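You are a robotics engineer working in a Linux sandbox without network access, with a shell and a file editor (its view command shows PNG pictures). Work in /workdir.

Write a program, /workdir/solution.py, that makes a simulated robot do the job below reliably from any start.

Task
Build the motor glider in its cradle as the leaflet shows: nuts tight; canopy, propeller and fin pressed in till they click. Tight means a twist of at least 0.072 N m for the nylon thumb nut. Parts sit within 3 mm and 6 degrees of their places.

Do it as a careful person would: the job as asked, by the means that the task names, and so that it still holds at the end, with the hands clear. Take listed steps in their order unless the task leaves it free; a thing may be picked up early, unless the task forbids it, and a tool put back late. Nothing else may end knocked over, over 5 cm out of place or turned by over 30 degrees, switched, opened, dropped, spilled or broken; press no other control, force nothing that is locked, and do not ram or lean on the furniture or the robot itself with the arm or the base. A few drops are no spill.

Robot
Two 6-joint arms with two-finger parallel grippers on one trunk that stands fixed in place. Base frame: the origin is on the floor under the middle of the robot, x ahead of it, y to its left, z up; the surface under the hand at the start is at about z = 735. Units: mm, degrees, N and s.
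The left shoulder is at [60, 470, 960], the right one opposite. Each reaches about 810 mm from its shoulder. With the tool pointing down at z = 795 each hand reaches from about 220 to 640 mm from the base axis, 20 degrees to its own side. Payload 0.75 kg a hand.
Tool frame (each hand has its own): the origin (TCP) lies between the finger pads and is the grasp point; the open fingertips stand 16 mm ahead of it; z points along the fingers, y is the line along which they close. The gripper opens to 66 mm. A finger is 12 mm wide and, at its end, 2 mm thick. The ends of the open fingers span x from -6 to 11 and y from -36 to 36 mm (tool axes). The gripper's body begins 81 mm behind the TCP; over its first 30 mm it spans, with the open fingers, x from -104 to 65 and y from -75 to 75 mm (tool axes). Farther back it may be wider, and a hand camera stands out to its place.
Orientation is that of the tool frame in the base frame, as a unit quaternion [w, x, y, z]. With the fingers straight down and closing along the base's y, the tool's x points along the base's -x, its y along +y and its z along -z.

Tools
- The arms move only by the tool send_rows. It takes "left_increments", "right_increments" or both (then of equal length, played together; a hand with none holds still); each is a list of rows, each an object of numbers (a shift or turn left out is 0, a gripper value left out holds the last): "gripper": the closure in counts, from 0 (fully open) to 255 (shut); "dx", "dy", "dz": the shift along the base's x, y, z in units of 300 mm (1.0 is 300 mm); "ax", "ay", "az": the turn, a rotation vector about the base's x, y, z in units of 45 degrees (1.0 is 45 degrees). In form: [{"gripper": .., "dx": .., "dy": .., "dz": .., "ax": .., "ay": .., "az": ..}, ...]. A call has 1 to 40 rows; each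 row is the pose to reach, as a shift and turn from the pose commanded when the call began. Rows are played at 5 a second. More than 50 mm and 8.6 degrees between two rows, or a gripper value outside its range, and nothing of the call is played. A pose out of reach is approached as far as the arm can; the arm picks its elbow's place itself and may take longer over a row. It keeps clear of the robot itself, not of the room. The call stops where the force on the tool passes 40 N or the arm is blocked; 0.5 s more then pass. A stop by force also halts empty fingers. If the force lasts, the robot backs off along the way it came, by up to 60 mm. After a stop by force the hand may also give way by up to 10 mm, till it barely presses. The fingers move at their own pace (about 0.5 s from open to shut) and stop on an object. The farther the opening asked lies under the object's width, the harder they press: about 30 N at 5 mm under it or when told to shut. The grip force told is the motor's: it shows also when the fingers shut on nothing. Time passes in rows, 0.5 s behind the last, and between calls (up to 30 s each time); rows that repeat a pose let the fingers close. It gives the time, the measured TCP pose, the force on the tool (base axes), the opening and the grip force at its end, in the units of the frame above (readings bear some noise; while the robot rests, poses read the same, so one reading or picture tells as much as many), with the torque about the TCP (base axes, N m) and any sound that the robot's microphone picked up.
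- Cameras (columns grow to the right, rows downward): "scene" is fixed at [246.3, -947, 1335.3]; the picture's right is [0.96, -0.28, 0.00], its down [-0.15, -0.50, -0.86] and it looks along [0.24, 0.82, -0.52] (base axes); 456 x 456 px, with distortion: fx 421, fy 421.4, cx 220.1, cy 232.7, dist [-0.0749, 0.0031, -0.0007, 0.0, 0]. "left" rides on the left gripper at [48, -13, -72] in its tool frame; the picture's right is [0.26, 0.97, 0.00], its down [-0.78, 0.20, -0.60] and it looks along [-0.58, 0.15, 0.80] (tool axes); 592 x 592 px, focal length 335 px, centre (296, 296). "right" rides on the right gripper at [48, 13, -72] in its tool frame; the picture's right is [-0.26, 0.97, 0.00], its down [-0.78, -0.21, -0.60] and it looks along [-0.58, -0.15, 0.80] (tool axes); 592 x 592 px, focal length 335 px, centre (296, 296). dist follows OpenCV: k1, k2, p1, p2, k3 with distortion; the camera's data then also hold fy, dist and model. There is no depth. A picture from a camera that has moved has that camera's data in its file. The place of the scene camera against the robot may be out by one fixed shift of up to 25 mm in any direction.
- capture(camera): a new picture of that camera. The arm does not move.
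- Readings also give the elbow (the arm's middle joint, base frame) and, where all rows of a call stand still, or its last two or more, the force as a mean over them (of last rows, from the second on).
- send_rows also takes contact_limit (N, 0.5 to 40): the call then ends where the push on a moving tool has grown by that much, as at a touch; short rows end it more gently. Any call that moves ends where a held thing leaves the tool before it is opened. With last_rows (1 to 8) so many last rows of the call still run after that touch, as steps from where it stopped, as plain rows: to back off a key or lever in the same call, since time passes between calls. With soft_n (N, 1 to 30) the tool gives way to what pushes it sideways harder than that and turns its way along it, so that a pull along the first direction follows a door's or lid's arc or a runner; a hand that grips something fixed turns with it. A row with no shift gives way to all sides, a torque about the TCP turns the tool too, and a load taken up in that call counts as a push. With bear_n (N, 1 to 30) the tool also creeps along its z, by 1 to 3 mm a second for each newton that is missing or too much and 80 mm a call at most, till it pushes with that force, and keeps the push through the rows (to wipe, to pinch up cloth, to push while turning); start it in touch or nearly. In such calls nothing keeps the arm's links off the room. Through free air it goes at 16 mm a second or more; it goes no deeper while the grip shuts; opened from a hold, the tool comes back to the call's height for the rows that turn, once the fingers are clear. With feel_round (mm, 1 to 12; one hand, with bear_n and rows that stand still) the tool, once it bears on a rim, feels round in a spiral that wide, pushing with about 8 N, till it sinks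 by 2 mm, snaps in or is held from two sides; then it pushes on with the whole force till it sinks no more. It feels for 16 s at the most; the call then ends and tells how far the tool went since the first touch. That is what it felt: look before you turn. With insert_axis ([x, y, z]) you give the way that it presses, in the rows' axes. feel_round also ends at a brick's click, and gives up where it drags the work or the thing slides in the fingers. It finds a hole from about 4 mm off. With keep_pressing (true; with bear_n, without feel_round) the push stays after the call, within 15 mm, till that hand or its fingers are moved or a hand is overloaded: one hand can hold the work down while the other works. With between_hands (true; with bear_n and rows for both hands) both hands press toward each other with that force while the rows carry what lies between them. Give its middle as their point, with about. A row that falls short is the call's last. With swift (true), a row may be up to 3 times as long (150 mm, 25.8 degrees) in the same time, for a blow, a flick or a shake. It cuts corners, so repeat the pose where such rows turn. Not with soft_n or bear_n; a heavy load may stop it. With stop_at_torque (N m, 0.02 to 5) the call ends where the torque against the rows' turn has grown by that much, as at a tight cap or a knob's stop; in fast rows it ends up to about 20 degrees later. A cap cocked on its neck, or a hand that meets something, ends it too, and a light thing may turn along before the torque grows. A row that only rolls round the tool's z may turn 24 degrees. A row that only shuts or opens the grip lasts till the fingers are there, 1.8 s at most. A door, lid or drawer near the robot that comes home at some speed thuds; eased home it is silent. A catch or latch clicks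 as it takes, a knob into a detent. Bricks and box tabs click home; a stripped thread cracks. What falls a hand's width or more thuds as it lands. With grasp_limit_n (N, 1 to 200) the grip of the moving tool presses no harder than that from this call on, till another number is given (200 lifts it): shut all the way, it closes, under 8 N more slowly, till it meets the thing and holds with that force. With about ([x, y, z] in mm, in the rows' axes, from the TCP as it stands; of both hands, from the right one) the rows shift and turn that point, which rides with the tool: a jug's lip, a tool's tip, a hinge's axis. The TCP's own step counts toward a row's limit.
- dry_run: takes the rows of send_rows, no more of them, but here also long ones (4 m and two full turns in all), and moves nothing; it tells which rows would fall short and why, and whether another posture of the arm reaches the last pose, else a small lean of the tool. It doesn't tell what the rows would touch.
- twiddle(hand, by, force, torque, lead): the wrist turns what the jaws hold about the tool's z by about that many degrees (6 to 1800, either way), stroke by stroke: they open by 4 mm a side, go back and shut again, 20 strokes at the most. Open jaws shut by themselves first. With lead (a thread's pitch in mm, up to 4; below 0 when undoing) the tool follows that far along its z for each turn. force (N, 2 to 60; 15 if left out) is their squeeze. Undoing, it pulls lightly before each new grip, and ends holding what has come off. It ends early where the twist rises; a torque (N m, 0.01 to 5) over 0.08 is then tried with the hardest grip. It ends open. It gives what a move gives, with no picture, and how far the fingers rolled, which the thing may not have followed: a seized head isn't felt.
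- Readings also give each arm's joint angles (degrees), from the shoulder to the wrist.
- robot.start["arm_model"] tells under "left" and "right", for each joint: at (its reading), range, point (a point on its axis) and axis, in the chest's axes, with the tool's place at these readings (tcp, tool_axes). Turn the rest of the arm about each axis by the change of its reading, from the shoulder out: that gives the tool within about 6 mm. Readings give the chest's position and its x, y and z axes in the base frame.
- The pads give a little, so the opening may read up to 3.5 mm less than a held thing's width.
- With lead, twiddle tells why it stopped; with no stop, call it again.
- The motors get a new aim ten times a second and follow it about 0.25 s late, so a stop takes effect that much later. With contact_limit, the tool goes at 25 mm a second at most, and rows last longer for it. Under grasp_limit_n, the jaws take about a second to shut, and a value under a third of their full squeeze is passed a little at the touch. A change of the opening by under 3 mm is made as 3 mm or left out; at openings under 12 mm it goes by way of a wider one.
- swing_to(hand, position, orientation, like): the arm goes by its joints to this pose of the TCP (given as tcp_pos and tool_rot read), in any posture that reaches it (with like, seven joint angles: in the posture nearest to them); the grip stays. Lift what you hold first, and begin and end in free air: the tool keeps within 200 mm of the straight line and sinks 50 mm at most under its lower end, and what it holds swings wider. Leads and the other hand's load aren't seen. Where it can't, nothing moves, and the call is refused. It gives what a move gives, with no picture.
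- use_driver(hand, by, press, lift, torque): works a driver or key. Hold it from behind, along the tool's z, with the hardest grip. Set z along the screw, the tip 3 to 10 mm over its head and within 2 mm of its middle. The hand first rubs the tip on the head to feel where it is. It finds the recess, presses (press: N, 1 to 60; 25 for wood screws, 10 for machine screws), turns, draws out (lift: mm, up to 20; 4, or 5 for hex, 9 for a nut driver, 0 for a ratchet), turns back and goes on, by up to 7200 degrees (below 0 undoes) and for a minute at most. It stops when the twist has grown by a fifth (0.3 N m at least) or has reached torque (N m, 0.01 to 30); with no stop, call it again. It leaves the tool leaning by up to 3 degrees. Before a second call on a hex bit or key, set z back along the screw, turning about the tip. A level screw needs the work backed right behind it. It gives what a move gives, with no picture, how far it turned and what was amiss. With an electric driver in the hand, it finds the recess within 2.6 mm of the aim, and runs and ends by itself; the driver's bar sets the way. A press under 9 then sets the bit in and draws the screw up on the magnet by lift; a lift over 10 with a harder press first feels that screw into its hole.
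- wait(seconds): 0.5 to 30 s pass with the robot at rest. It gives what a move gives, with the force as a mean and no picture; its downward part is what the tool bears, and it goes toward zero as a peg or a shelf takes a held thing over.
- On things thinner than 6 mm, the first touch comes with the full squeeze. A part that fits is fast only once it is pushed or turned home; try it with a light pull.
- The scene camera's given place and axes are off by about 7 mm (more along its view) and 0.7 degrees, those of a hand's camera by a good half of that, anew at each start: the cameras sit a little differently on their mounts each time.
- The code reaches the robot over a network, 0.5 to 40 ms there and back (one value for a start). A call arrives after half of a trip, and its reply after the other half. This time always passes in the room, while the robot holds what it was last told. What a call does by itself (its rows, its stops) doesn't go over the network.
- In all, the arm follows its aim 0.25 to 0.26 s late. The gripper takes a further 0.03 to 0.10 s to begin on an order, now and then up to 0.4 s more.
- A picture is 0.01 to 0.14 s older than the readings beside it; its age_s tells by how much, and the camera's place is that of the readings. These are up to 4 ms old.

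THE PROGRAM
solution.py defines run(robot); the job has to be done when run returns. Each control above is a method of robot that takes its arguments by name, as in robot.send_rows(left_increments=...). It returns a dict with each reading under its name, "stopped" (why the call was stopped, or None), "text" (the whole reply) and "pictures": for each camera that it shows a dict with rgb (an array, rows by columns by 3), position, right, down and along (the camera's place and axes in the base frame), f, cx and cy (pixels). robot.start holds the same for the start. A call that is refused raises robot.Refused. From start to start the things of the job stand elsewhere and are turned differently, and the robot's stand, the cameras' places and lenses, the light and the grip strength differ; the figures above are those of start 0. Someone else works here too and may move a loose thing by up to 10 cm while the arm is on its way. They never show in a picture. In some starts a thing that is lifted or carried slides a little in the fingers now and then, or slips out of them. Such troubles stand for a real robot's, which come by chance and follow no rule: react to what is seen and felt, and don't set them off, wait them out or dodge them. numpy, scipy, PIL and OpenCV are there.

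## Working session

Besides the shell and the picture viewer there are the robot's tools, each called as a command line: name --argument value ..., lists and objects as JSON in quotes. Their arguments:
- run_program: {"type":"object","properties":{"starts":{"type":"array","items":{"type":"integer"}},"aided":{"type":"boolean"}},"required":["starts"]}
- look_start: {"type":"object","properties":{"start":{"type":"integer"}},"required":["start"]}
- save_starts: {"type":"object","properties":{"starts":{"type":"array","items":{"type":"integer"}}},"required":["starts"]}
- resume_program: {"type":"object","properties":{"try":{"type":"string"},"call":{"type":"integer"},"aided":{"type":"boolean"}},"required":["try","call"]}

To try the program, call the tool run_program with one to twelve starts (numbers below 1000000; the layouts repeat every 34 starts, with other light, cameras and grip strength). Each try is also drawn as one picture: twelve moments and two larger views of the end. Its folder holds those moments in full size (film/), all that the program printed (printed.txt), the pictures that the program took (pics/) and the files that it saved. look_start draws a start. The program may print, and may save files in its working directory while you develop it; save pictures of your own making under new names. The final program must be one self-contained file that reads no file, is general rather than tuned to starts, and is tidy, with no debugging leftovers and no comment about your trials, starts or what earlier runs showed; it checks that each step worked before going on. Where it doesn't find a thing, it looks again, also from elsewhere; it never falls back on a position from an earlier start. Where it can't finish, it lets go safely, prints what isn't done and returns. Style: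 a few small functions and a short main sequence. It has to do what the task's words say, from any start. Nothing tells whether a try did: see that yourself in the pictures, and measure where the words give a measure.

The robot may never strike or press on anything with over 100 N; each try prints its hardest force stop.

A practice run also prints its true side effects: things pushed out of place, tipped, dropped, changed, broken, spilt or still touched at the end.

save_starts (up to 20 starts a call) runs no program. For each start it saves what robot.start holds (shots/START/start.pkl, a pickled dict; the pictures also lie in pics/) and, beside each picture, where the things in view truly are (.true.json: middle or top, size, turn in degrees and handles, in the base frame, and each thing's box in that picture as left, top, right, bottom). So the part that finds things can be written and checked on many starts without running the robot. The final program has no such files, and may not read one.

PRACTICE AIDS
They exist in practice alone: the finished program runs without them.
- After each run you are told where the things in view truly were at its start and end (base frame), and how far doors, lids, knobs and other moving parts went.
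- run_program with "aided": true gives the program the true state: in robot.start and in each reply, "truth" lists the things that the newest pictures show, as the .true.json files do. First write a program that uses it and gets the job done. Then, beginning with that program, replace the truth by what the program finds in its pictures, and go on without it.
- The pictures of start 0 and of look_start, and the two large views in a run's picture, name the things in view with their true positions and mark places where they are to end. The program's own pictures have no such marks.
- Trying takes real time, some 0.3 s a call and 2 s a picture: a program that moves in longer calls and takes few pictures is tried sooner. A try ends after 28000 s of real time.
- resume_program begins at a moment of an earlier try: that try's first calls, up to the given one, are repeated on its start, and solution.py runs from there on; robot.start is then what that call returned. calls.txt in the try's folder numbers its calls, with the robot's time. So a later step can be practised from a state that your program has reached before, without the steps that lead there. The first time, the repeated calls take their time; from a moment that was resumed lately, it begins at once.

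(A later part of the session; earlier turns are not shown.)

run_program --starts '[272,273,274,275,276,277,278,279,280,281,282,283]' --aided true

```text
start 272: the program ran to its end; ended at 174 s after 89 calls; force stops 0; side effects: none; picture: runs/053_start272/film.png
truly, at the start (base frame, mm): slim battery middle [461.0, 189.0, 757.0], turned 68.0 degrees; glider receiver middle [589.0, 348.0, 757.0], turned 80.0 degrees; tail servo middle [394.0, -507.0, 760.0], turned 123.0 degrees; tail servo middle [346.0, -396.0, 760.0], turned 98.0 degrees; glider wing middle [340.0, -70.0, 769.0], turned 0.0 degrees; glider tailplane middle [475.0, -354.0, 759.0], turned -90.0 degrees; nylon thumb nut middle [519.0, -125.0, 753.0], turned 34.0 degrees; nylon thumb nut middle [557.0, -115.0, 753.0], turned -164.0 degrees; glider fin middle [555.0, -458.0, 789.0], turned -90.0 degrees; glider propeller middle [457.0, 311.0, 768.0], turned -180.0 degrees; glider fuselage middle [470.0, -74.0, 815.0], turned -90.0 degrees; blue project board middle [455.0, -70.0, 771.0], turned -90.0 degrees
truly, at the end (base frame, mm): slim battery middle [461.0, 189.0, 757.0], turned 68.0 degrees; glider receiver middle [589.0, 348.0, 757.0], turned 80.0 degrees; tail servo middle [394.0, -507.0, 760.0], turned 123.0 degrees; tail servo middle [346.0, -396.0, 760.0], turned 98.0 degrees; glider wing middle [340.0, -70.0, 769.0], turned 0.0 degrees; glider tailplane middle [440.0, -245.0, 800.0], turned -88.0 degrees; glider canopy middle [532.0, -7.0, 759.0], turned -123.0 degrees; nylon thumb nut middle [519.0, -125.0, 753.0], turned 34.0 degrees; nylon thumb nut middle [557.0, -115.0, 753.0], turned -164.0 degrees; glider fin middle [555.0, -458.0, 789.0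], turned -90.0 degrees; glider propeller middle [457.0, 311.0, 768.0], turned -180.0 degrees; glider fuselage middle [469.0, -73.0, 815.0], turned -90.0 degrees; blue project board middle [455.0, -70.0, 771.0], turned -90.0 degrees
install: the tailplane does not sit right
install: the tailplane is not seen in its seat

start 273: the program ran to its end; ended at 238 s after 107 calls; force stops 0; side effects: none; picture: runs/053_start273/film.png
truly, at the start (base frame, mm): glider receiver middle [714.0, 311.0, 745.0], turned 149.0 degrees; tail servo middle [319.0, -157.0, 760.0], turned 113.0 degrees; tail servo middle [471.0, -497.0, 760.0], turned 147.0 degrees; glider wing middle [390.0, -70.0, 769.0], turned 0.0 degrees; glider tailplane middle [525.0, -354.0, 759.0], turned -90.0 degrees; glider canopy middle [615.0, 215.0, 759.0], turned -90.0 degrees; nylon thumb nut middle [574.0, -87.0, 753.0], turned -128.0 degrees; glider fin middle [605.0, -458.0, 789.0], turned -90.0 degrees; glider propeller middle [507.0, 311.0, 768.0], turned -180.0 degrees; carbon arm middle [249.0, 634.0, 952.0], turned 3.0 degrees; racing drone middle [458.0, 731.0, 963.0], turned -2.0 degrees; glider fuselage middle [520.0, -74.0, 815.0], turned -90.0 degrees; blue project board middle [505.0, -70.0, 771.0], turned -90.0 degrees; drone prop middle [646.0, 659.0, 953.0], turned -7.0 degrees; drone prop middle [760.0, 664.0, 953.0], turned 1.0 degrees
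truly, at the end (base frame, mm): slim battery middle [446.0, 179.0, 757.0], turned 66.0 degrees; glider receiver middle [714.0, 311.0, 745.0], turned 149.0 degrees; tail servo middle [249.0, -157.0, 760.0], turned 114.0 degrees; tail servo middle [408.0, -495.0, 760.0], turned 148.0 degrees; glider wing middle [318.0, -69.0, 769.0], turned 1.0 degrees; glider tailplane middle [450.0, -242.0, 813.0], turned -89.0 degrees; glider canopy middle [539.0, 219.0, 759.0], turned -89.0 degrees; nylon thumb nut middle [503.0, -83.0, 753.0], turned -127.0 degrees; nylon thumb nut middle [483.0, -231.0, 753.0], turned -131.0 degrees; glider fin middle [537.0, -453.0, 789.0], turned -89.0 degrees; glider propeller middle [424.0, 312.0, 768.0], turned -179.0 degrees; glider fuselage middle [445.0, -70.0, 815.0], turned -88.0 degrees; blue project board middle [430.0, -68.0, 771.0], turned -89.0 degrees
install: stopped in row 10 (right hand): the held thing left the tool; the commanded pose is now the measured one
install: the tailplane does not sit right

start 274: the program ran to its end; ended at 269 s after 137 calls; force stops 0; side effects: none; picture: runs/053_start274/film.png
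truly, at the start (base frame, mm): slim battery middle [465.0, 162.0, 757.0], turned -52.0 degrees; glider receiver middle [597.0, 331.0, 757.0], turned -3.0 degrees; tail servo middle [318.0, -300.0, 760.0], turned 7.0 degrees; tail servo middle [492.0, -206.0, 760.0], turned 156.0 degrees; glider wing middle [390.0, -70.0, 769.0], turned 0.0 degrees; glider tailplane middle [525.0, -354.0, 759.0], turned -90.0 degrees; glider canopy middle [571.0, 193.0, 759.0], turned 167.0 degrees; nylon thumb nut middle [576.0, -409.0, 753.0], turned 80.0 degrees; glider fin middle [605.0, -458.0, 789.0], turned -90.0 degrees; glider propeller middle [507.0, 311.0, 768.0], turned -180.0 degrees; glider fuselage middle [520.0, -74.0, 815.0], turned -90.0 degrees; blue project board middle [505.0, -70.0, 771.0], turned -90.0 degrees
truly, at the end (base frame, mm): slim battery middle [388.0, 166.0, 757.0], turned -52.0 degrees; glider receiver middle [518.0, 337.0, 757.0], turned -2.0 degrees; tail servo middle [248.0, -298.0, 760.0], turned 8.0 degrees; tail servo middle [420.0, -201.0, 760.0], turned 157.0 degrees; glider wing middle [442.0, -38.0, 837.0], turned -88.0 degrees; glider tailplane middle [443.0, -241.0, 813.0], turned -90.0 degrees; glider canopy middle [493.0, 198.0, 759.0], turned 167.0 degrees; nylon thumb nut middle [508.0, -403.0, 753.0], turned 81.0 degrees; glider fin middle [443.0, -245.0, 842.0], turned -90.0 degrees; glider propeller middle [423.0, 315.0, 768.0], turned -179.0 degrees; glider fuselage middle [442.0, -70.0, 815.0], turned -90.0 degrees; blue project board middle [427.0, -66.0, 771.0], turned -89.0 degrees

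start 275: the program ran to its end; ended at 396 s after 189 calls; force stops 0; side effects: none; picture: runs/053_start275/film.png
truly, at the start (base frame, mm): slim battery middle [534.0, 296.0, 757.0], turned -26.0 degrees; glider receiver middle [701.0, 365.0, 757.0], turned 109.0 degrees; tail servo middle [535.0, -372.0, 760.0], turned -40.0 degrees; tail servo middle [522.0, -201.0, 760.0], turned 33.0 degrees; glider wing middle [440.0, -20.0, 769.0], turned 0.0 degrees; glider tailplane middle [575.0, -304.0, 759.0], turned -90.0 degrees; glider canopy middle [594.0, 207.0, 759.0], turned -170.0 degrees; nylon thumb nut middle [636.0, 384.0, 753.0], turned 153.0 degrees; nylon thumb nut middle [639.0, -74.0, 753.0], turned -139.0 degrees; glider fin middle [655.0, -408.0, 789.0], turned -90.0 degrees; glider propeller middle [557.0, 361.0, 768.0], turned -180.0 degrees; glider fuselage middle [570.0, -24.0, 815.0], turned -90.0 degrees; blue project board middle [555.0, -20.0, 771.0], turned -90.0 degrees
truly, at the end (base frame, mm): slim battery middle [387.0, 295.0, 757.0], turned -24.0 degrees; glider receiver middle [552.0, 370.0, 757.0], turned 111.0 degrees; tail servo middle [413.0, -373.0, 760.0], turned -37.0 degrees; tail servo middle [394.0, -202.0, 760.0], turned 35.0 degrees; glider wing middle [431.0, 9.0, 837.0], turned -89.0 degrees; glider tailplane middle [438.0, -195.0, 813.0], turned -88.0 degrees; glider canopy middle [450.0, 208.0, 759.0], turned -168.0 degrees; nylon thumb nut middle [486.0, 386.0, 753.0], turned 155.0 degrees; nylon thumb nut middle [505.0, -71.0, 753.0], turned -137.0 degrees; glider fin middle [438.0, -198.0, 842.0], turned -88.0 degrees; glider propeller middle [405.0, 359.0, 768.0], turned -178.0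 degrees; glider fuselage middle [432.0, -23.0, 815.0], turned -88.0 degrees; blue project board middle [418.0, -20.0, 771.0], turned -88.0 degrees
install: the tailplane does not go in

start 276: the program ran to its end; ended at 244 s after 107 calls; force stops 0; side effects: none; picture: runs/053_start276/film.png
truly, at the start (base frame, mm): slim battery middle [452.0, 332.0, 757.0], turned -142.0 degrees; glider receiver middle [658.0, 428.0, 757.0], turned -88.0 degrees; tail servo middle [454.0, -312.0, 760.0], turned -64.0 degrees; tail servo middle [533.0, -208.0, 760.0], turned -56.0 degrees; glider wing middle [440.0, -20.0, 769.0], turned 0.0 degrees; glider tailplane middle [575.0, -304.0, 759.0], turned -90.0 degrees; glider canopy middle [625.0, 221.0, 759.0], turned -19.0 degrees; nylon thumb nut middle [623.0, -81.0, 753.0], turned 174.0 degrees; glider fin middle [655.0, -408.0, 789.0], turned -90.0 degrees; glider propeller middle [557.0, 361.0, 768.0], turned -180.0 degrees; carbon arm middle [299.0, 684.0, 952.0], turned 3.0 degrees; racing drone middle [508.0, 781.0, 963.0], turned -2.0 degrees; drone prop middle [696.0, 709.0, 953.0], turned -7.0 degrees
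truly, at the end (base frame, mm): slim battery middle [301.0, 329.0, 757.0], turned -139.0 degrees; glider receiver middle [503.0, 433.0, 757.0], turned -85.0 degrees; tail servo middle [330.0, -314.0, 760.0], turned -61.0 degrees; tail servo middle [404.0, -207.0, 760.0], turned -53.0 degrees; glider wing middle [302.0, -23.0, 769.0], turned 2.0 degrees; glider tailplane middle [473.0, -189.0, 797.0], turned -79.0 degrees; glider canopy middle [478.0, 225.0, 759.0], turned -17.0 degrees; nylon thumb nut middle [488.0, -76.0, 753.0], turned 176.0 degrees; glider fin middle [533.0, -401.0, 789.0], turned -88.0 degrees; glider propeller middle [402.0, 361.0, 768.0], turned -178.0 degrees; glider fuselage middle [430.0, -20.0, 815.0], turned -88.0 degrees; blue project board middle [416.0, -19.0, 771.0], turned -88.0 degrees
install: the tailplane does not sit right
install: stopped in row 5 (right hand): the held thing left the tool; the commanded pose is now the measured one

start 277: the program ran to its end; ended at 597 s after 271 calls; force stops 0; side effects: none; picture: runs/053_start277/film.png
truly, at the start (base frame, mm): slim battery middle [544.0, 440.0, 753.0], turned 118.0 degrees; glider receiver middle [746.0, 358.0, 757.0], turned -102.0 degrees; tail servo middle [530.0, -357.0, 760.0], turned -171.0 degrees; tail servo middle [425.0, -465.0, 760.0], turned 89.0 degrees; glider wing middle [440.0, -20.0, 769.0], turned 0.0 degrees; glider tailplane middle [575.0, -304.0, 759.0], turned -90.0 degrees; glider canopy middle [606.0, 279.0, 759.0], turned 92.0 degrees; nylon thumb nut middle [608.0, 175.0, 753.0], turned 88.0 degrees; nylon thumb nut middle [625.0, -150.0, 753.0], turned 38.0 degrees; glider fin middle [655.0, -408.0, 789.0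], turned -90.0 degrees; glider propeller middle [557.0, 361.0, 768.0], turned -180.0 degrees; glider fuselage middle [570.0, -24.0, 815.0], turned -90.0 degrees; blue project board middle [555.0, -20.0, 771.0], turned -90.0 degrees
truly, at the end (base frame, mm): slim battery middle [499.0, 467.0, 743.0], turned 34.0 degrees; glider receiver middle [597.0, 365.0, 757.0], turned -100.0 degrees; tail servo middle [408.0, -357.0, 760.0], turned -169.0 degrees; tail servo middle [307.0, -468.0, 760.0], turned 91.0 degrees; glider wing middle [273.0, -26.0, 770.0], turned 3.0 degrees; glider tailplane middle [354.0, -254.0, 781.0], turned -73.0 degrees; glider canopy middle [460.0, 282.0, 759.0], turned 94.0 degrees; nylon thumb nut middle [495.0, -146.0, 753.0], turned 40.0 degrees; glider fin middle [442.0, -198.0, 842.0], turned -88.0 degrees; glider propeller middle [406.0, 361.0, 768.0], turned -178.0 degrees; glider fuselage middle [433.0, -23.0, 815.0], turned -88.0 degrees; blue project board middle [418.0, -19.0, 771.0], turned -88.0 degrees
install: the fin does not go in
install: the wing is not where it was
install: the wing sits badly in the fingers

start 278: the program ran to its end; ended at 391 s after 191 calls; force stops 0; side effects: none; picture: runs/053_start278/film.png
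truly, at the start (base frame, mm): slim battery middle [423.0, 212.0, 757.0], turned -67.0 degrees; tail servo middle [407.0, -199.0, 760.0], turned -68.0 degrees; tail servo middle [312.0, -448.0, 760.0], turned 48.0 degrees; glider wing middle [340.0, -70.0, 769.0], turned 0.0 degrees; glider tailplane middle [475.0, -354.0, 759.0], turned -90.0 degrees; glider canopy middle [519.0, 189.0, 759.0], turned 94.0 degrees; nylon thumb nut middle [557.0, 301.0, 753.0], turned -88.0 degrees; glider fin middle [555.0, -458.0, 789.0], turned -90.0 degrees; glider propeller middle [457.0, 311.0, 768.0], turned -180.0 degrees; glider fuselage middle [470.0, -74.0, 815.0], turned -90.0 degrees; blue project board middle [455.0, -70.0, 771.0], turned -90.0 degrees
truly, at the end (base frame, mm): slim battery middle [423.0, 212.0, 757.0], turned -67.0 degrees; glider receiver middle [529.0, 69.0, 757.0], turned -49.0 degrees; tail servo middle [407.0, -199.0, 760.0], turned -68.0 degrees; tail servo middle [312.0, -448.0, 760.0], turned 48.0 degrees; glider wing middle [470.0, -40.0, 837.0], turned -90.0 degrees; glider tailplane middle [470.0, -245.0, 813.0], turned -90.0 degrees; glider canopy middle [519.0, 189.0, 759.0], turned 93.0 degrees; nylon thumb nut middle [557.0, 301.0, 753.0], turned -89.0 degrees; glider fin middle [470.0, -249.0, 843.0], turned -90.0 degrees; glider propeller middle [457.0, 310.0, 768.0], turned -180.0 degrees; glider fuselage middle [470.0, -73.0, 815.0], turned -90.0 degrees; blue project board middle [455.0, -70.0, 771.0], turned -90.0 degrees
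install: the tailplane does not go in

start 279: the program ran to its end; ended at 236 s after 118 calls; force stops 0; side effects: none; picture: runs/053_start279/film.png
truly, at the start (base frame, mm): slim battery middle [469.0, 41.0, 757.0], turned -103.0 degrees; glider receiver middle [564.0, 410.0, 757.0], turned 140.0 degrees; tail servo middle [399.0, -322.0, 760.0], turned 123.0 degrees; tail servo middle [420.0, -411.0, 760.0], turned -13.0 degrees; glider wing middle [390.0, -20.0, 769.0], turned 0.0 degrees; glider tailplane middle [525.0, -304.0, 759.0], turned -90.0 degrees; glider canopy middle [571.0, 259.0, 759.0], turned -141.0 degrees; nylon thumb nut middle [662.0, 352.0, 753.0], turned 113.0 degrees; nylon thumb nut middle [593.0, -69.0, 753.0], turned -76.0 degrees; glider fin middle [605.0, -408.0, 789.0], turned -90.0 degrees; glider propeller middle [507.0, 361.0, 768.0], turned -180.0 degrees; glider fuselage middle [520.0, -24.0, 815.0], turned -90.0 degrees; blue project board middle [505.0, -20.0, 771.0], turned -90.0 degrees
truly, at the end (base frame, mm): slim battery middle [390.0, 42.0, 757.0], turned -102.0 degrees; glider receiver middle [478.0, 412.0, 757.0], turned 141.0 degrees; tail servo middle [327.0, -322.0, 760.0], turned 125.0 degrees; tail servo middle [350.0, -411.0, 760.0], turned -12.0 degrees; glider wing middle [310.0, -20.0, 769.0], turned 1.0 degrees; glider tailplane middle [493.0, -191.0, 790.0], turned -92.0 degrees; glider canopy middle [487.0, 262.0, 759.0], turned -140.0 degrees; nylon thumb nut middle [516.0, -65.0, 753.0], turned -75.0 degrees; glider fin middle [531.0, -404.0, 789.0], turned -89.0 degrees; glider propeller middle [416.0, 361.0, 768.0], turned -179.0 degrees; glider fuselage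 middle [437.0, -22.0, 815.0], turned -89.0 degrees; blue project board middle [423.0, -19.0, 771.0], turned -89.0 degrees
install: the tailplane does not sit right
install: the tailplane is not seen in its seat

start 280: the program ran to its end; ended at 356 s after 168 calls; force stops 0; side effects: none; picture: runs/053_start280/film.png
truly, at the start (base frame, mm): slim battery middle [451.0, 350.0, 757.0], turned 102.0 degrees; glider receiver middle [698.0, 555.0, 742.0], turned -173.0 degrees; tail servo middle [400.0, -295.0, 760.0], turned 62.0 degrees; tail servo middle [454.0, -257.0, 760.0], turned -4.0 degrees; glider wing middle [440.0, 80.0, 769.0], turned 0.0 degrees; glider tailplane middle [575.0, -204.0, 759.0], turned -90.0 degrees; glider canopy middle [613.0, 357.0, 759.0], turned 25.0 degrees; nylon thumb nut middle [712.0, 438.0, 753.0], turned 104.0 degrees; nylon thumb nut middle [626.0, -274.0, 753.0], turned 19.0 degrees; glider fin middle [655.0, -308.0, 789.0], turned -90.0 degrees; glider propeller middle [557.0, 461.0, 768.0], turned -180.0 degrees; glider fuselage middle [570.0, 76.0, 815.0], turned -90.0 degrees; blue project board middle [555.0, 80.0, 771.0], turned -90.0 degrees
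truly, at the end (base frame, mm): slim battery middle [327.0, 351.0, 757.0], turned 99.0 degrees; tail servo middle [251.0, -292.0, 760.0], turned 60.0 degrees; tail servo middle [307.0, -256.0, 760.0], turned -6.0 degrees; glider wing middle [434.0, 107.0, 837.0], turned -94.0 degrees; glider tailplane middle [425.0, -97.0, 813.0], turned -92.0 degrees; glider canopy middle [488.0, 352.0, 759.0], turned 23.0 degrees; nylon thumb nut middle [478.0, -279.0, 753.0], turned 16.0 degrees; glider fin middle [425.0, -101.0, 842.0], turned -92.0 degrees; glider propeller middle [434.0, 457.0, 768.0], turned 178.0 degrees; glider fuselage middle [433.0, 74.0, 815.0], turned -92.0 degrees; blue project board middle [418.0, 77.0, 771.0], turned -92.0 degrees
install: stopped in row 7 (left hand): the held thing left the tool; the commanded pose is now the measured one

start 281: the program ran to its end; ended at 242 s after 115 calls; force stops 0; side effects: none; picture: runs/053_start281/film.png
truly, at the start (base frame, mm): slim battery middle [597.0, 455.0, 743.0], turned -17.0 degrees; glider receiver middle [696.0, 355.0, 757.0], turned -113.0 degrees; tail servo middle [462.0, -399.0, 760.0], turned 143.0 degrees; tail servo middle [490.0, -442.0, 760.0], turned -14.0 degrees; glider wing middle [440.0, -20.0, 769.0], turned 0.0 degrees; glider tailplane middle [575.0, -304.0, 759.0], turned -90.0 degrees; glider canopy middle [593.0, 262.0, 759.0], turned -83.0 degrees; nylon thumb nut middle [664.0, 77.0, 753.0], turned -147.0 degrees; glider fin middle [655.0, -408.0, 789.0], turned -90.0 degrees; glider propeller middle [557.0, 361.0, 768.0], turned -180.0 degrees; glider fuselage middle [570.0, -24.0, 815.0], turned -90.0 degrees; blue project board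 middle [555.0, -20.0, 771.0], turned -90.0 degrees
truly, at the end (base frame, mm): slim battery middle [597.0, 456.0, 743.0], turned -15.0 degrees; glider receiver middle [557.0, 362.0, 757.0], turned -111.0 degrees; tail servo middle [353.0, -401.0, 760.0], turned 145.0 degrees; tail servo middle [383.0, -442.0, 760.0], turned -11.0 degrees; glider wing middle [315.0, -23.0, 769.0], turned 2.0 degrees; glider tailplane middle [459.0, -304.0, 759.0], turned -88.0 degrees; glider canopy middle [458.0, 265.0, 759.0], turned -81.0 degrees; nylon thumb nut middle [536.0, 83.0, 753.0], turned -145.0 degrees; nylon thumb nut middle [508.0, -59.0, 753.0], turned -77.0 degrees; glider fin middle [544.0, -402.0, 789.0], turned -88.0 degrees; glider propeller middle [415.0, 361.0, 768.0], turned -178.0 degrees; glider fuselage middle [444.0, -20.0, 815.0], turned -87.0 degrees; blue project board middle [429.0, -18.0, 771.0], turned -88.0 degrees
install: the tailplane does not go in
install: stopped in row 5 (right hand): the held thing left the tool; the commanded pose is now the measured one

start 282: the program ran to its end; ended at 508 s after 239 calls; force stops 0; side effects: none; picture: runs/053_start282/film.png
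truly, at the start (base frame, mm): slim battery middle [567.0, 444.0, 752.0], turned -47.0 degrees; glider receiver middle [741.0, 389.0, 757.0], turned 52.0 degrees; tail servo middle [476.0, -374.0, 760.0], turned -159.0 degrees; tail servo middle [420.0, -430.0, 760.0], turned -71.0 degrees; glider wing middle [440.0, -20.0, 769.0], turned 0.0 degrees; glider tailplane middle [575.0, -304.0, 759.0], turned -90.0 degrees; glider canopy middle [632.0, 199.0, 759.0], turned 115.0 degrees; nylon thumb nut middle [650.0, -78.0, 753.0], turned -159.0 degrees; glider fin middle [655.0, -408.0, 789.0], turned -90.0 degrees; glider propeller middle [557.0, 361.0, 768.0], turned -180.0 degrees; glider fuselage middle [570.0, -24.0, 815.0], turned -90.0 degrees; blue project board middle [555.0, -20.0, 771.0], turned -90.0 degrees
truly, at the end (base frame, mm): slim battery middle [512.0, 471.0, 743.0], turned -119.0 degrees; glider receiver middle [594.0, 402.0, 757.0], turned 55.0 degrees; tail servo middle [362.0, -371.0, 760.0], turned -157.0 degrees; tail servo middle [308.0, -429.0, 760.0], turned -68.0 degrees; glider wing middle [436.0, 15.0, 837.0], turned -86.0 degrees; glider tailplane middle [443.0, -190.0, 813.0], turned -88.0 degrees; glider canopy middle [493.0, 208.0, 759.0], turned 117.0 degrees; nylon thumb nut middle [523.0, -68.0, 753.0], turned -156.0 degrees; glider fin middle [443.0, -194.0, 843.0], turned -88.0 degrees; glider propeller middle [409.0, 366.0, 768.0], turned -178.0 degrees; glider fuselage middle [437.0, -18.0, 815.0], turned -88.0 degrees; blue project board middle [423.0, -14.0, 771.0], turned -88.0 degrees
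install: the tailplane does not go in

start 283: the program ran to its end; ended at 227 s after 109 calls; force stops 0; side effects: none; picture: runs/053_start283/film.png
truly, at the start (base frame, mm): slim battery middle [466.0, 348.0, 757.0], turned 122.0 degrees; tail servo middle [459.0, -469.0, 760.0], turned -128.0 degrees; tail servo middle [438.0, -335.0, 760.0], turned -105.0 degrees; glider wing middle [440.0, -20.0, 769.0], turned 0.0 degrees; glider tailplane middle [575.0, -304.0, 759.0], turned -90.0 degrees; glider canopy middle [749.0, 373.0, 759.0], turned -164.0 degrees; nylon thumb nut middle [725.0, -430.0, 753.0], turned 57.0 degrees; glider fin middle [655.0, -408.0, 789.0], turned -90.0 degrees; glider propeller middle [557.0, 361.0, 768.0], turned -180.0 degrees; carbon arm middle [299.0, 684.0, 952.0], turned 3.0 degrees; racing drone middle [508.0, 781.0, 963.0], turned -2.0 degrees; drone prop middle [696.0, 709.0, 953.0], turned -7.0 degrees
truly, at the end (base frame, mm): slim battery middle [313.0, 346.0, 757.0], turned 125.0 degrees; glider receiver middle [494.0, 241.0, 757.0], turned 53.0 degrees; tail servo middle [337.0, -470.0, 760.0], turned -125.0 degrees; tail servo middle [311.0, -337.0, 760.0], turned -103.0 degrees; glider wing middle [300.0, -23.0, 769.0], turned 2.0 degrees; glider tailplane middle [378.0, -191.0, 790.0], turned -95.0 degrees; glider canopy middle [595.0, 382.0, 759.0], turned -162.0 degrees; nylon thumb nut middle [505.0, 290.0, 753.0], turned 56.0 degrees; nylon thumb nut middle [602.0, -421.0, 753.0], turned 59.0 degrees; glider fin middle [529.0, -402.0, 789.0], turned -88.0 degrees; glider propeller middle [401.0, 361.0, 768.0], turned -178.0 degrees; glider fuselage middle [428.0, -22.0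, 815.0], turned -88.0 degrees; blue project board middle [414.0, -18.0, 771.0], turned -88.0 degrees
install: the tailplane does not sit right
install: the tailplane has slipped out
```

```bash
cd /workdir/dev; for s in 272 276 283 275; do echo == $s; a=$(grep -m1 'PLAN tail' ../runs/053_start$s/log.txt | cut -d' ' -f1); W=125 ./seg 053_start$s $a $((a+28)) 'measure|hunt|arrived|label|glider|CHECKPOINT' | head -24; done
```

```text
== 272
21 v7 squares [182, 75, 119, 37, 38]
21 v7 PLAN tailplane right 20 True 0.00 0.00 [ 15. -176. 68.]
31 v9 gripped 47.20 5.40 59.30 [-0.1 -0.4 -1.6] [-0.3 1.2 3.3]
32 v10 load tailplane [(344, 360)] [-1.6 -0.5 0.4 -2.7 -0.4 -0.1]
32 v10 lift [0. 0. 0.] 27
35 v11 load tailplane [(258, 347), (262, 345)] [0.3 0.1 1.4 0.4 1.3 0.2]
35 v11 offset 41.29 [ 3.7 43.4 0. ] [-0.7 0.8 -0.3]
38 v12 load tailplane [(329, 346)] [ 0. -0. 0.1 0.4 -0. 0. ]
38 v12 offset 9.85 [-0.6 -1.1 0. ] [-0.1 -0.1 -0.2]
39 v12 poise 4.45 [-2.3 -0.3 0. ] [-2.5 -1.6 3.3]
40 v12 poise 4.46 [-0.6 0.7 0. ] [-3.2 -0.8 3.4]
41 v12 poise 4.46 [ 0.7 -0. 0. ] [-3.5 -2.1 3. ]
42 v12 poise 5.37 [ 0.9 -0.2 0. ] [-0.2 -1. 0.9]
43 v12 poise 4.45 [-0.6 -0.6 0. ] [-2. -0.8 1.5]
44 v12 poise 3.57 [-1.2 -0.8 0. ] [-2.2 -1.9 3.2]
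45 v12 poise 4.98 [ 0.5 -0.4 0. ] [-1.9 -0.4 0.5]
49 v13 seated tailplane (80, 346) (309, 333) [ 7.1 0.4 -1.5 -0. 20. -0.1]
49 v13 TROUBLE install the tailplane does not sit right
== 276
35 v10 squares [290, 2, 6, 173, 156]
35 v10 board [([420.3, -27.9, 748.9]), ([421.3, -19. , 748.3])] [(1.928552953175844), (2.4705637705214567)]
35 v10 PLAN tailplane right 20 True 0.00 0.00 [ 15. -176. 68.]
45 v12 gripped 48.30 5.60 59.30 [ 0.3 0.3 -0.9] [-1.2 -1. 0.5]
46 v13 load tailplane [(342, 380)] [-0.3 -0.4 0.3 -3.2 -0.3 0. ]
46 v13 lift [0. 0. 0.] 27
50 v14 load tailplane [(240, 374), (244, 362)] [-0.1 0.1 -0.3 0.3 -0.4 0.1]
50 v14 offset 42.12 [ 4.4 40. 0. ] [-0.4 -0.9 0.2]
55 v15 load tailplane [(311, 374)] [ 0. -0. 0.2 0.4 -0. 0. ]
55 v15 offset 8.29 [7.2 0.5 0. ] [-0.4 19.6 -0. ]
56 v15 poise 3.71 [-5.9 -1.3 0. ] [-1.3 -0.5 0.4]
57 v15 poise 5.92 [-2.4 -0.1 0. ] [ 0.4 -1.2 0.9]
58 v15 poise 1.25 [-4.1 -1. 0. ] [-1. -1.1 0. ]
59 v15 poise 5.92 [-2.1 0.3 0. ] [-1.1 -1. 0.7]
60 v15 poise 4.31 [-2.9 -0.8 0. ] [ 0.1 -0.6 0.9]
61 v15 poise 4.89 [-2.6 0.4 0. ] [-0.5 -0.2 0.8]
62 v15 poise 3.55 [-3.2 0.3 0. ] [-0.6 -0.5 1.4]
63 v15 poise 3.25 [-3.6 -0.6 0. ] [-1.9 -2. 1. ]
== 283
35 v10 squares [286, 1, 9, 166, 152]
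35 v10 board [([420.8, -17.2, 749.3]), ([419.1, -19. , 749.8])] [(2.3461984831512797), (2.244338102724417)]
35 v10 PLAN tailplane right 20 True 0.00 0.00 [ 15. -176. 68.]
44 v12 gripped 49.20 6.00 59.30 [ 0.9 -0.7 -0.9] [0.1 1. 3.2]
45 v13 load tailplane [(368, 382)] [-1.1 -0.4 0.5 -1.9 -0.2 -0. ]
45 v13 lift [0. 0. 0.] 27
49 v14 load tailplane [(272, 375), (273, 376)] [-0.1 0.1 -0.1 0.2 -0.6 0. ]
49 v14 offset 40.52 [ 0.8 46. 0. ] [-0.5 -1.1 -0.1]
52 v15 load tailplane [(351, 376)] [ 0. -0. 0.1 0.2 -0. -0. ]
52 v15 offset 10.63 [-0.5 -0. 0. ] [-0.4 0.1 -0.6]
53 v15 poise 4.00 [-1.6 -1.8 0. ] [-2.7 -1.5 2.6]
54 v15 poise 3.37 [-0.4 -1.4 0. ] [-1.7 -1.7 2.3]
55 v15 poise 4.09 [-0.5 0.4 0. ] [-2. -1.5 2.5]
56 v15 poise 4.12 [-0.4 0. 0. ] [-3.7 -2.3 2.9]
60 v16 seated tailplane (63, 379) (292, 313) [ 6.6 -0.9 -5.4 -0.3 20.1 -0. ]
60 v16 TROUBLE install the tailplane does not sit right
== 275
36 v10 squares [287, 2, 12, 168, 153]
36 v10 board [([419.3, -20. , 750. ]), ([426.5, -23.8, 747.8])] [(2.1927718560409066), (1.9625648846497215)]
36 v10 PLAN tailplane right 20 True 0.00 0.00 [ 15. -176. 68.]
44 v12 gripped 50.50 3.60 59.30 [-0.6 -0.6 -1. ] [-0.5 0. 2.1]
45 v13 load tailplane [(340, 363)] [-0.2 -0.4 0.7 -2.5 -0.2 -0.3]
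45 v13 lift [0. 0. 0.] 27
49 v14 load tailplane [(287, 354)] [-0.1 0.1 -0.2 0.6 -0.4 0. ]
49 v14 offset 35.92 [ 0.6 69.2 0. ] [-1.1 -0.7 0. ]
52 v15 load tailplane [(338, 354)] [ 0. -0. 0.2 0.3 -0.1 -0. ]
52 v15 offset 8.48 [ 5. -0.3 0. ] [-0.3 20. 0. ]
53 v15 poise 4.80 [-6.9 2.8 0. ] [-1.1 -1.7 0.7]
54 v15 poise 4.24 [-4.6 1.6 0. ] [-1.5 -1.8 0.9]
55 v15 poise 4.00 [-3.5 0.1 0. ] [-0.9 -0.6 0.1]
56 v15 poise 4.66 [-1.8 0.8 0. ] [0.5 1.1 0.2]
57 v15 poise 3.09 [-3. 0. 0.] [-1.1 -1.7 0.5]
58 v15 poise 4.30 [-3. 0.1 0. ] [-1.2 -0.3 -0.3]
59 v15 poise 5.87 [-1.3 0.8 0. ] [-0.4 -0.4 0.9]
60 v15 poise 3.69 [-3.2 -0.9 0. ] [-1.7 -0.8 0.8]
61 v15 poise 4.54 [-2.8 0.2 0. ] [-1.2 -0.7 1.6]
62 v15 poise 2.06 [-4. -0.2 0. ] [-0.9 -1.5 0.8]
63 v15 poise 5.45 [-2.1 -0.2 0. ] [-1. -1.9 0.6]
64 v15 poise 4.14 [-2.5 -0.3 0. ] [-1.2 0. -1.2]
```

```bash
cd /workdir/dev; for s in 274 275 277 278 280 282; do echo == $s; grep -E ' (UPSET|RESULT|tamp|slid|along|TROUBLE) ' ../runs/053_start$s/log.txt | cut -d' ' -f1,3- | sed 's/array//g; s/np.float64//g' | cut -c1-170; done
```

```text
== 274
61 v17 RESULT tailplane True [ -25.3 -131.6 0. 26. 0. 66. ]
85 v23 RESULT fin True [ 0.9 -175. 53. 137. 0. -1. ]
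110 v31 RESULT wing True [ -0.4 32. 80. 100. 0. 1. ]
122 v33 UPSET [ 0. 22. 0.] [(([16.3, 18.7, 68. ]), (0.0), 0, ([ 36., 100.]))]
135 v35 slid back 21.69
137 v36 RESULT settle [13.1 -1.1 0.6] [(([14.9, -4.3, 68. ]), (-1.0), 0, ([ 36., 100.]))]
== 275
68 v16 along [-0.6 -1.2 9.8] (0, 0) (0, 0) [-0.6 -1.2 9.8 0. 0. 0. ]
89 v19 along [-0.2 -1. 10.9] (0, 0) (0, 0) [-0.2 -1. 10.9 0. 0. 0. ]
89 v19 TROUBLE install the tailplane does not go in
126 v26 RESULT tailplane True [ -45.2 -176.5 0. 26. 0. -57. ]
149 v32 RESULT fin True [ -0.1 -175.1 53. 137. 0. 0. ]
174 v40 RESULT wing True [ -0.9 32.1 80. 100. 0. -2. ]
187 v42 UPSET [14. 0. 0.] [(([13.9, -3.5, 68. ]), (0.0), 0, ([ 36., 100.]))]
189 v43 RESULT settle [14.5 -0.1 0.2] [(([13.9, -3.5, 68. ]), (0.0), 0, ([ 36., 100.]))]
== 277
59 v16 RESULT tailplane True [-142.5 -440.3 0. 26. 0. -1. ]
80 v23 along [-4.7 -3.1 11.8] (77, 354) (11, 292) [-5.6 -3.8 12.7 -0.6 -2.5 -1.8]
97 v29 along [-4.2 -2.5 12.5] (85, 373) (17, 281) [-4.1 -3.7 12.4 -0.3 0.5 -0.1]
114 v35 along [-4.2 -2.2 11.8] (89, 375) (24, 329) [-4. -1.4 12.3 0.7 2.2 -1.9]
131 v41 along [-3.8 -2.4 12.1] (89, 377) (30, 311) [-3.7 -3. 12.3 -0.2 1.1 -1. ]
148 v47 along [-3.5 -2. 11.8] (97, 369) (25, 322) [-2.9 -2.2 12.7 -0.8 2.4 0.5]
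148 v47 TROUBLE install the fin does not go in
186 v57 along [-2.8 -2.4 11.9] (2, 239) (10, 259) [-3. -1.5 11.9 1. -1.8 -0.2]
207 v62 RESULT fin True [ -0.1 -175.1 53. 137. 0. 0. ]
219 v64 UPSET [-13. 12. 0.] [(([14.3, 8.5, 68. ]), (0.0), 0, ([ 36., 100.]))]
222 v65 TROUBLE install the wing is not where it was
246 v72 TROUBLE install the wing sits badly in the fingers
246 v72 RESULT wing False [-35.3 21.2 104. 168. 8. 2. ]
269 v75 slid back 11.90
271 v76 RESULT settle [14.8 -0.5 0. ] [(([14.9, -4.5, 68. ]), (0.0), 0, ([ 36., 100.]))]
== 278
53 v13 along [ 0.3 -0.7 11.9] (21, 21) (0, 0) [ 0.3 -0.7 11.9 0. 0. 0. ]
74 v16 along [-0.8 -0.2 11.8] (20, 20) (0, 0) [-0.8 -0.2 11.8 0. 0. 0. ]
74 v16 TROUBLE install the tailplane does not go in
109 v23 RESULT tailplane True [-158. -374. 0. 26. 0. -42.]
137 v29 RESULT fin True [ 1. -176. 53. 137. 0. 0.]
163 v37 RESULT wing True [ -1. 32. 80. 100. 0. 0.]
174 v39 UPSET [ 0. 22. 0.] [(([15., 21., 68.]), (0.0), 0, ([ 36., 100.]))]
189 v41 slid back 24.25
191 v42 RESULT settle [15.4 0.9 -0. ] [(([15., -3., 68.]), (0.0), 0, ([ 36., 100.]))]
== 280
68 v16 along [0.3 0.1 9.9] (24, 24) (0, 0) [0.3 0.1 9.9 0. 0. 0. ]
88 v19 RESULT tailplane True [-115.4 -335.2 0. 26. 0. 86. ]
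110 v25 RESULT fin True [ 1.1 -176.1 53. 137. 0. 0. ]
124 v27 UPSET [13. 0. 0.] [(([15.1, -3.5, 68. ]), (-1.0), 0, ([ 36., 100.]))]
135 v30 TROUBLE install stopped in row 7 (left hand): the held thing left the tool; the commanded pose is now the measured one
166 v39 RESULT wing True [ -0.2 33. 80. 100. 0. -2. ]
168 v40 RESULT settle [17.9 0.8 -0.2] [(([15.1, -2.5, 68. ]), (0.0), 0, ([ 36., 100.]))]
== 282
105 v25 along [-1.3 -0.4 9.4] (4, 23) (0, 0) [-1.3 -0.4 9.4 0. 0. 0. ]
126 v28 along [-0. -1.3 9.4] (4, 24) (0, 0) [-0. -1.3 9.4 0. 0. 0. ]
126 v28 TROUBLE install the tailplane does not go in
162 v35 RESULT tailplane True [-145.3 -406.2 0. 26. 0. 19. ]
186 v41 RESULT fin True [ 2.9 -175.2 53. 137. 0. -1. ]
212 v49 RESULT wing True [ 0.1 32. 80. 100. 0. -1. ]
225 v51 UPSET [ 0. 22. 0.] [(([13.7, 18.5, 68. ]), (0.0), 0, ([ 36., 100.]))]
237 v53 slid back 22.10
239 v54 RESULT settle [12.7 -0.5 -0.1] [(([13.9, -4.5, 68. ]), (0.0), 0, ([ 36., 100.]))]
```

```bash
cd /workdir; wc src/*; cat solution.py; diff src_bak12/e_kit.py src/e_kit.py
```

```text
   224   1222   9631 src/a_geom.py
   109    973   6959 src/b_model.py
   282   2210  17677 src/c_view.py
   294   1934  15990 src/d_arm.py
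   149   1250   8783 src/e_kit.py
   223   1503  12074 src/f_plan.py
   540   4217  32231 src/g_find.py
   511   3051  23016 src/h_job.py
   203    981   8250 src/i_main.py
  2535  17341 134611 total
import sys;sys.path[:0]=['/workdir/src','/workdir/dev'];sys.dont_write_bytecode=True
from x18 import run
100c100
<         self.clicked = self.done = self.stuck = self.upset = False
---
>         self.clicked = self.done = self.stuck = self.fast = self.upset = False
104c104
<         self.frame, self.lost_at, self.upset = None, place, self.upset or upset
---
>         self.frame, self.lost_at, self.upset, self.fast = None, place, self.upset or upset, False
118,119c118,121
<     grips = pinches(1.3 * Z, Y, 59.3, range(-15, 16, 5)) + pinches(2.4 * Z, Y, 59.3, range(-15, 16, 5), 1)
<     return grips + [grip for lean in range(-45, 46, 5) if abs(lean) > 15 for grip in pinches((1.3 + abs(lean) / 16) * Z, Y, 59.3, [lean], 2)]
---
>     """Grips on its edges: deep ones beside the pins, and shallow ones for when it lies on something."""
>     grips = [grip for point, cost in (((9, 0, -1.5), 0), ((-9, 0, -1.5), 0), (1.3 * Z, 1), (2.4 * Z, 2))
>              for grip in pinches(np.array(point), Y, 59.3, range(-15, 16, 5), cost)]
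>     return grips + [grip for lean in range(-45, 46, 5) if abs(lean) > 15 for grip in pinches((1.3 + abs(lean) / 16) * Z, Y, 59.3, [lean], 3)]
```

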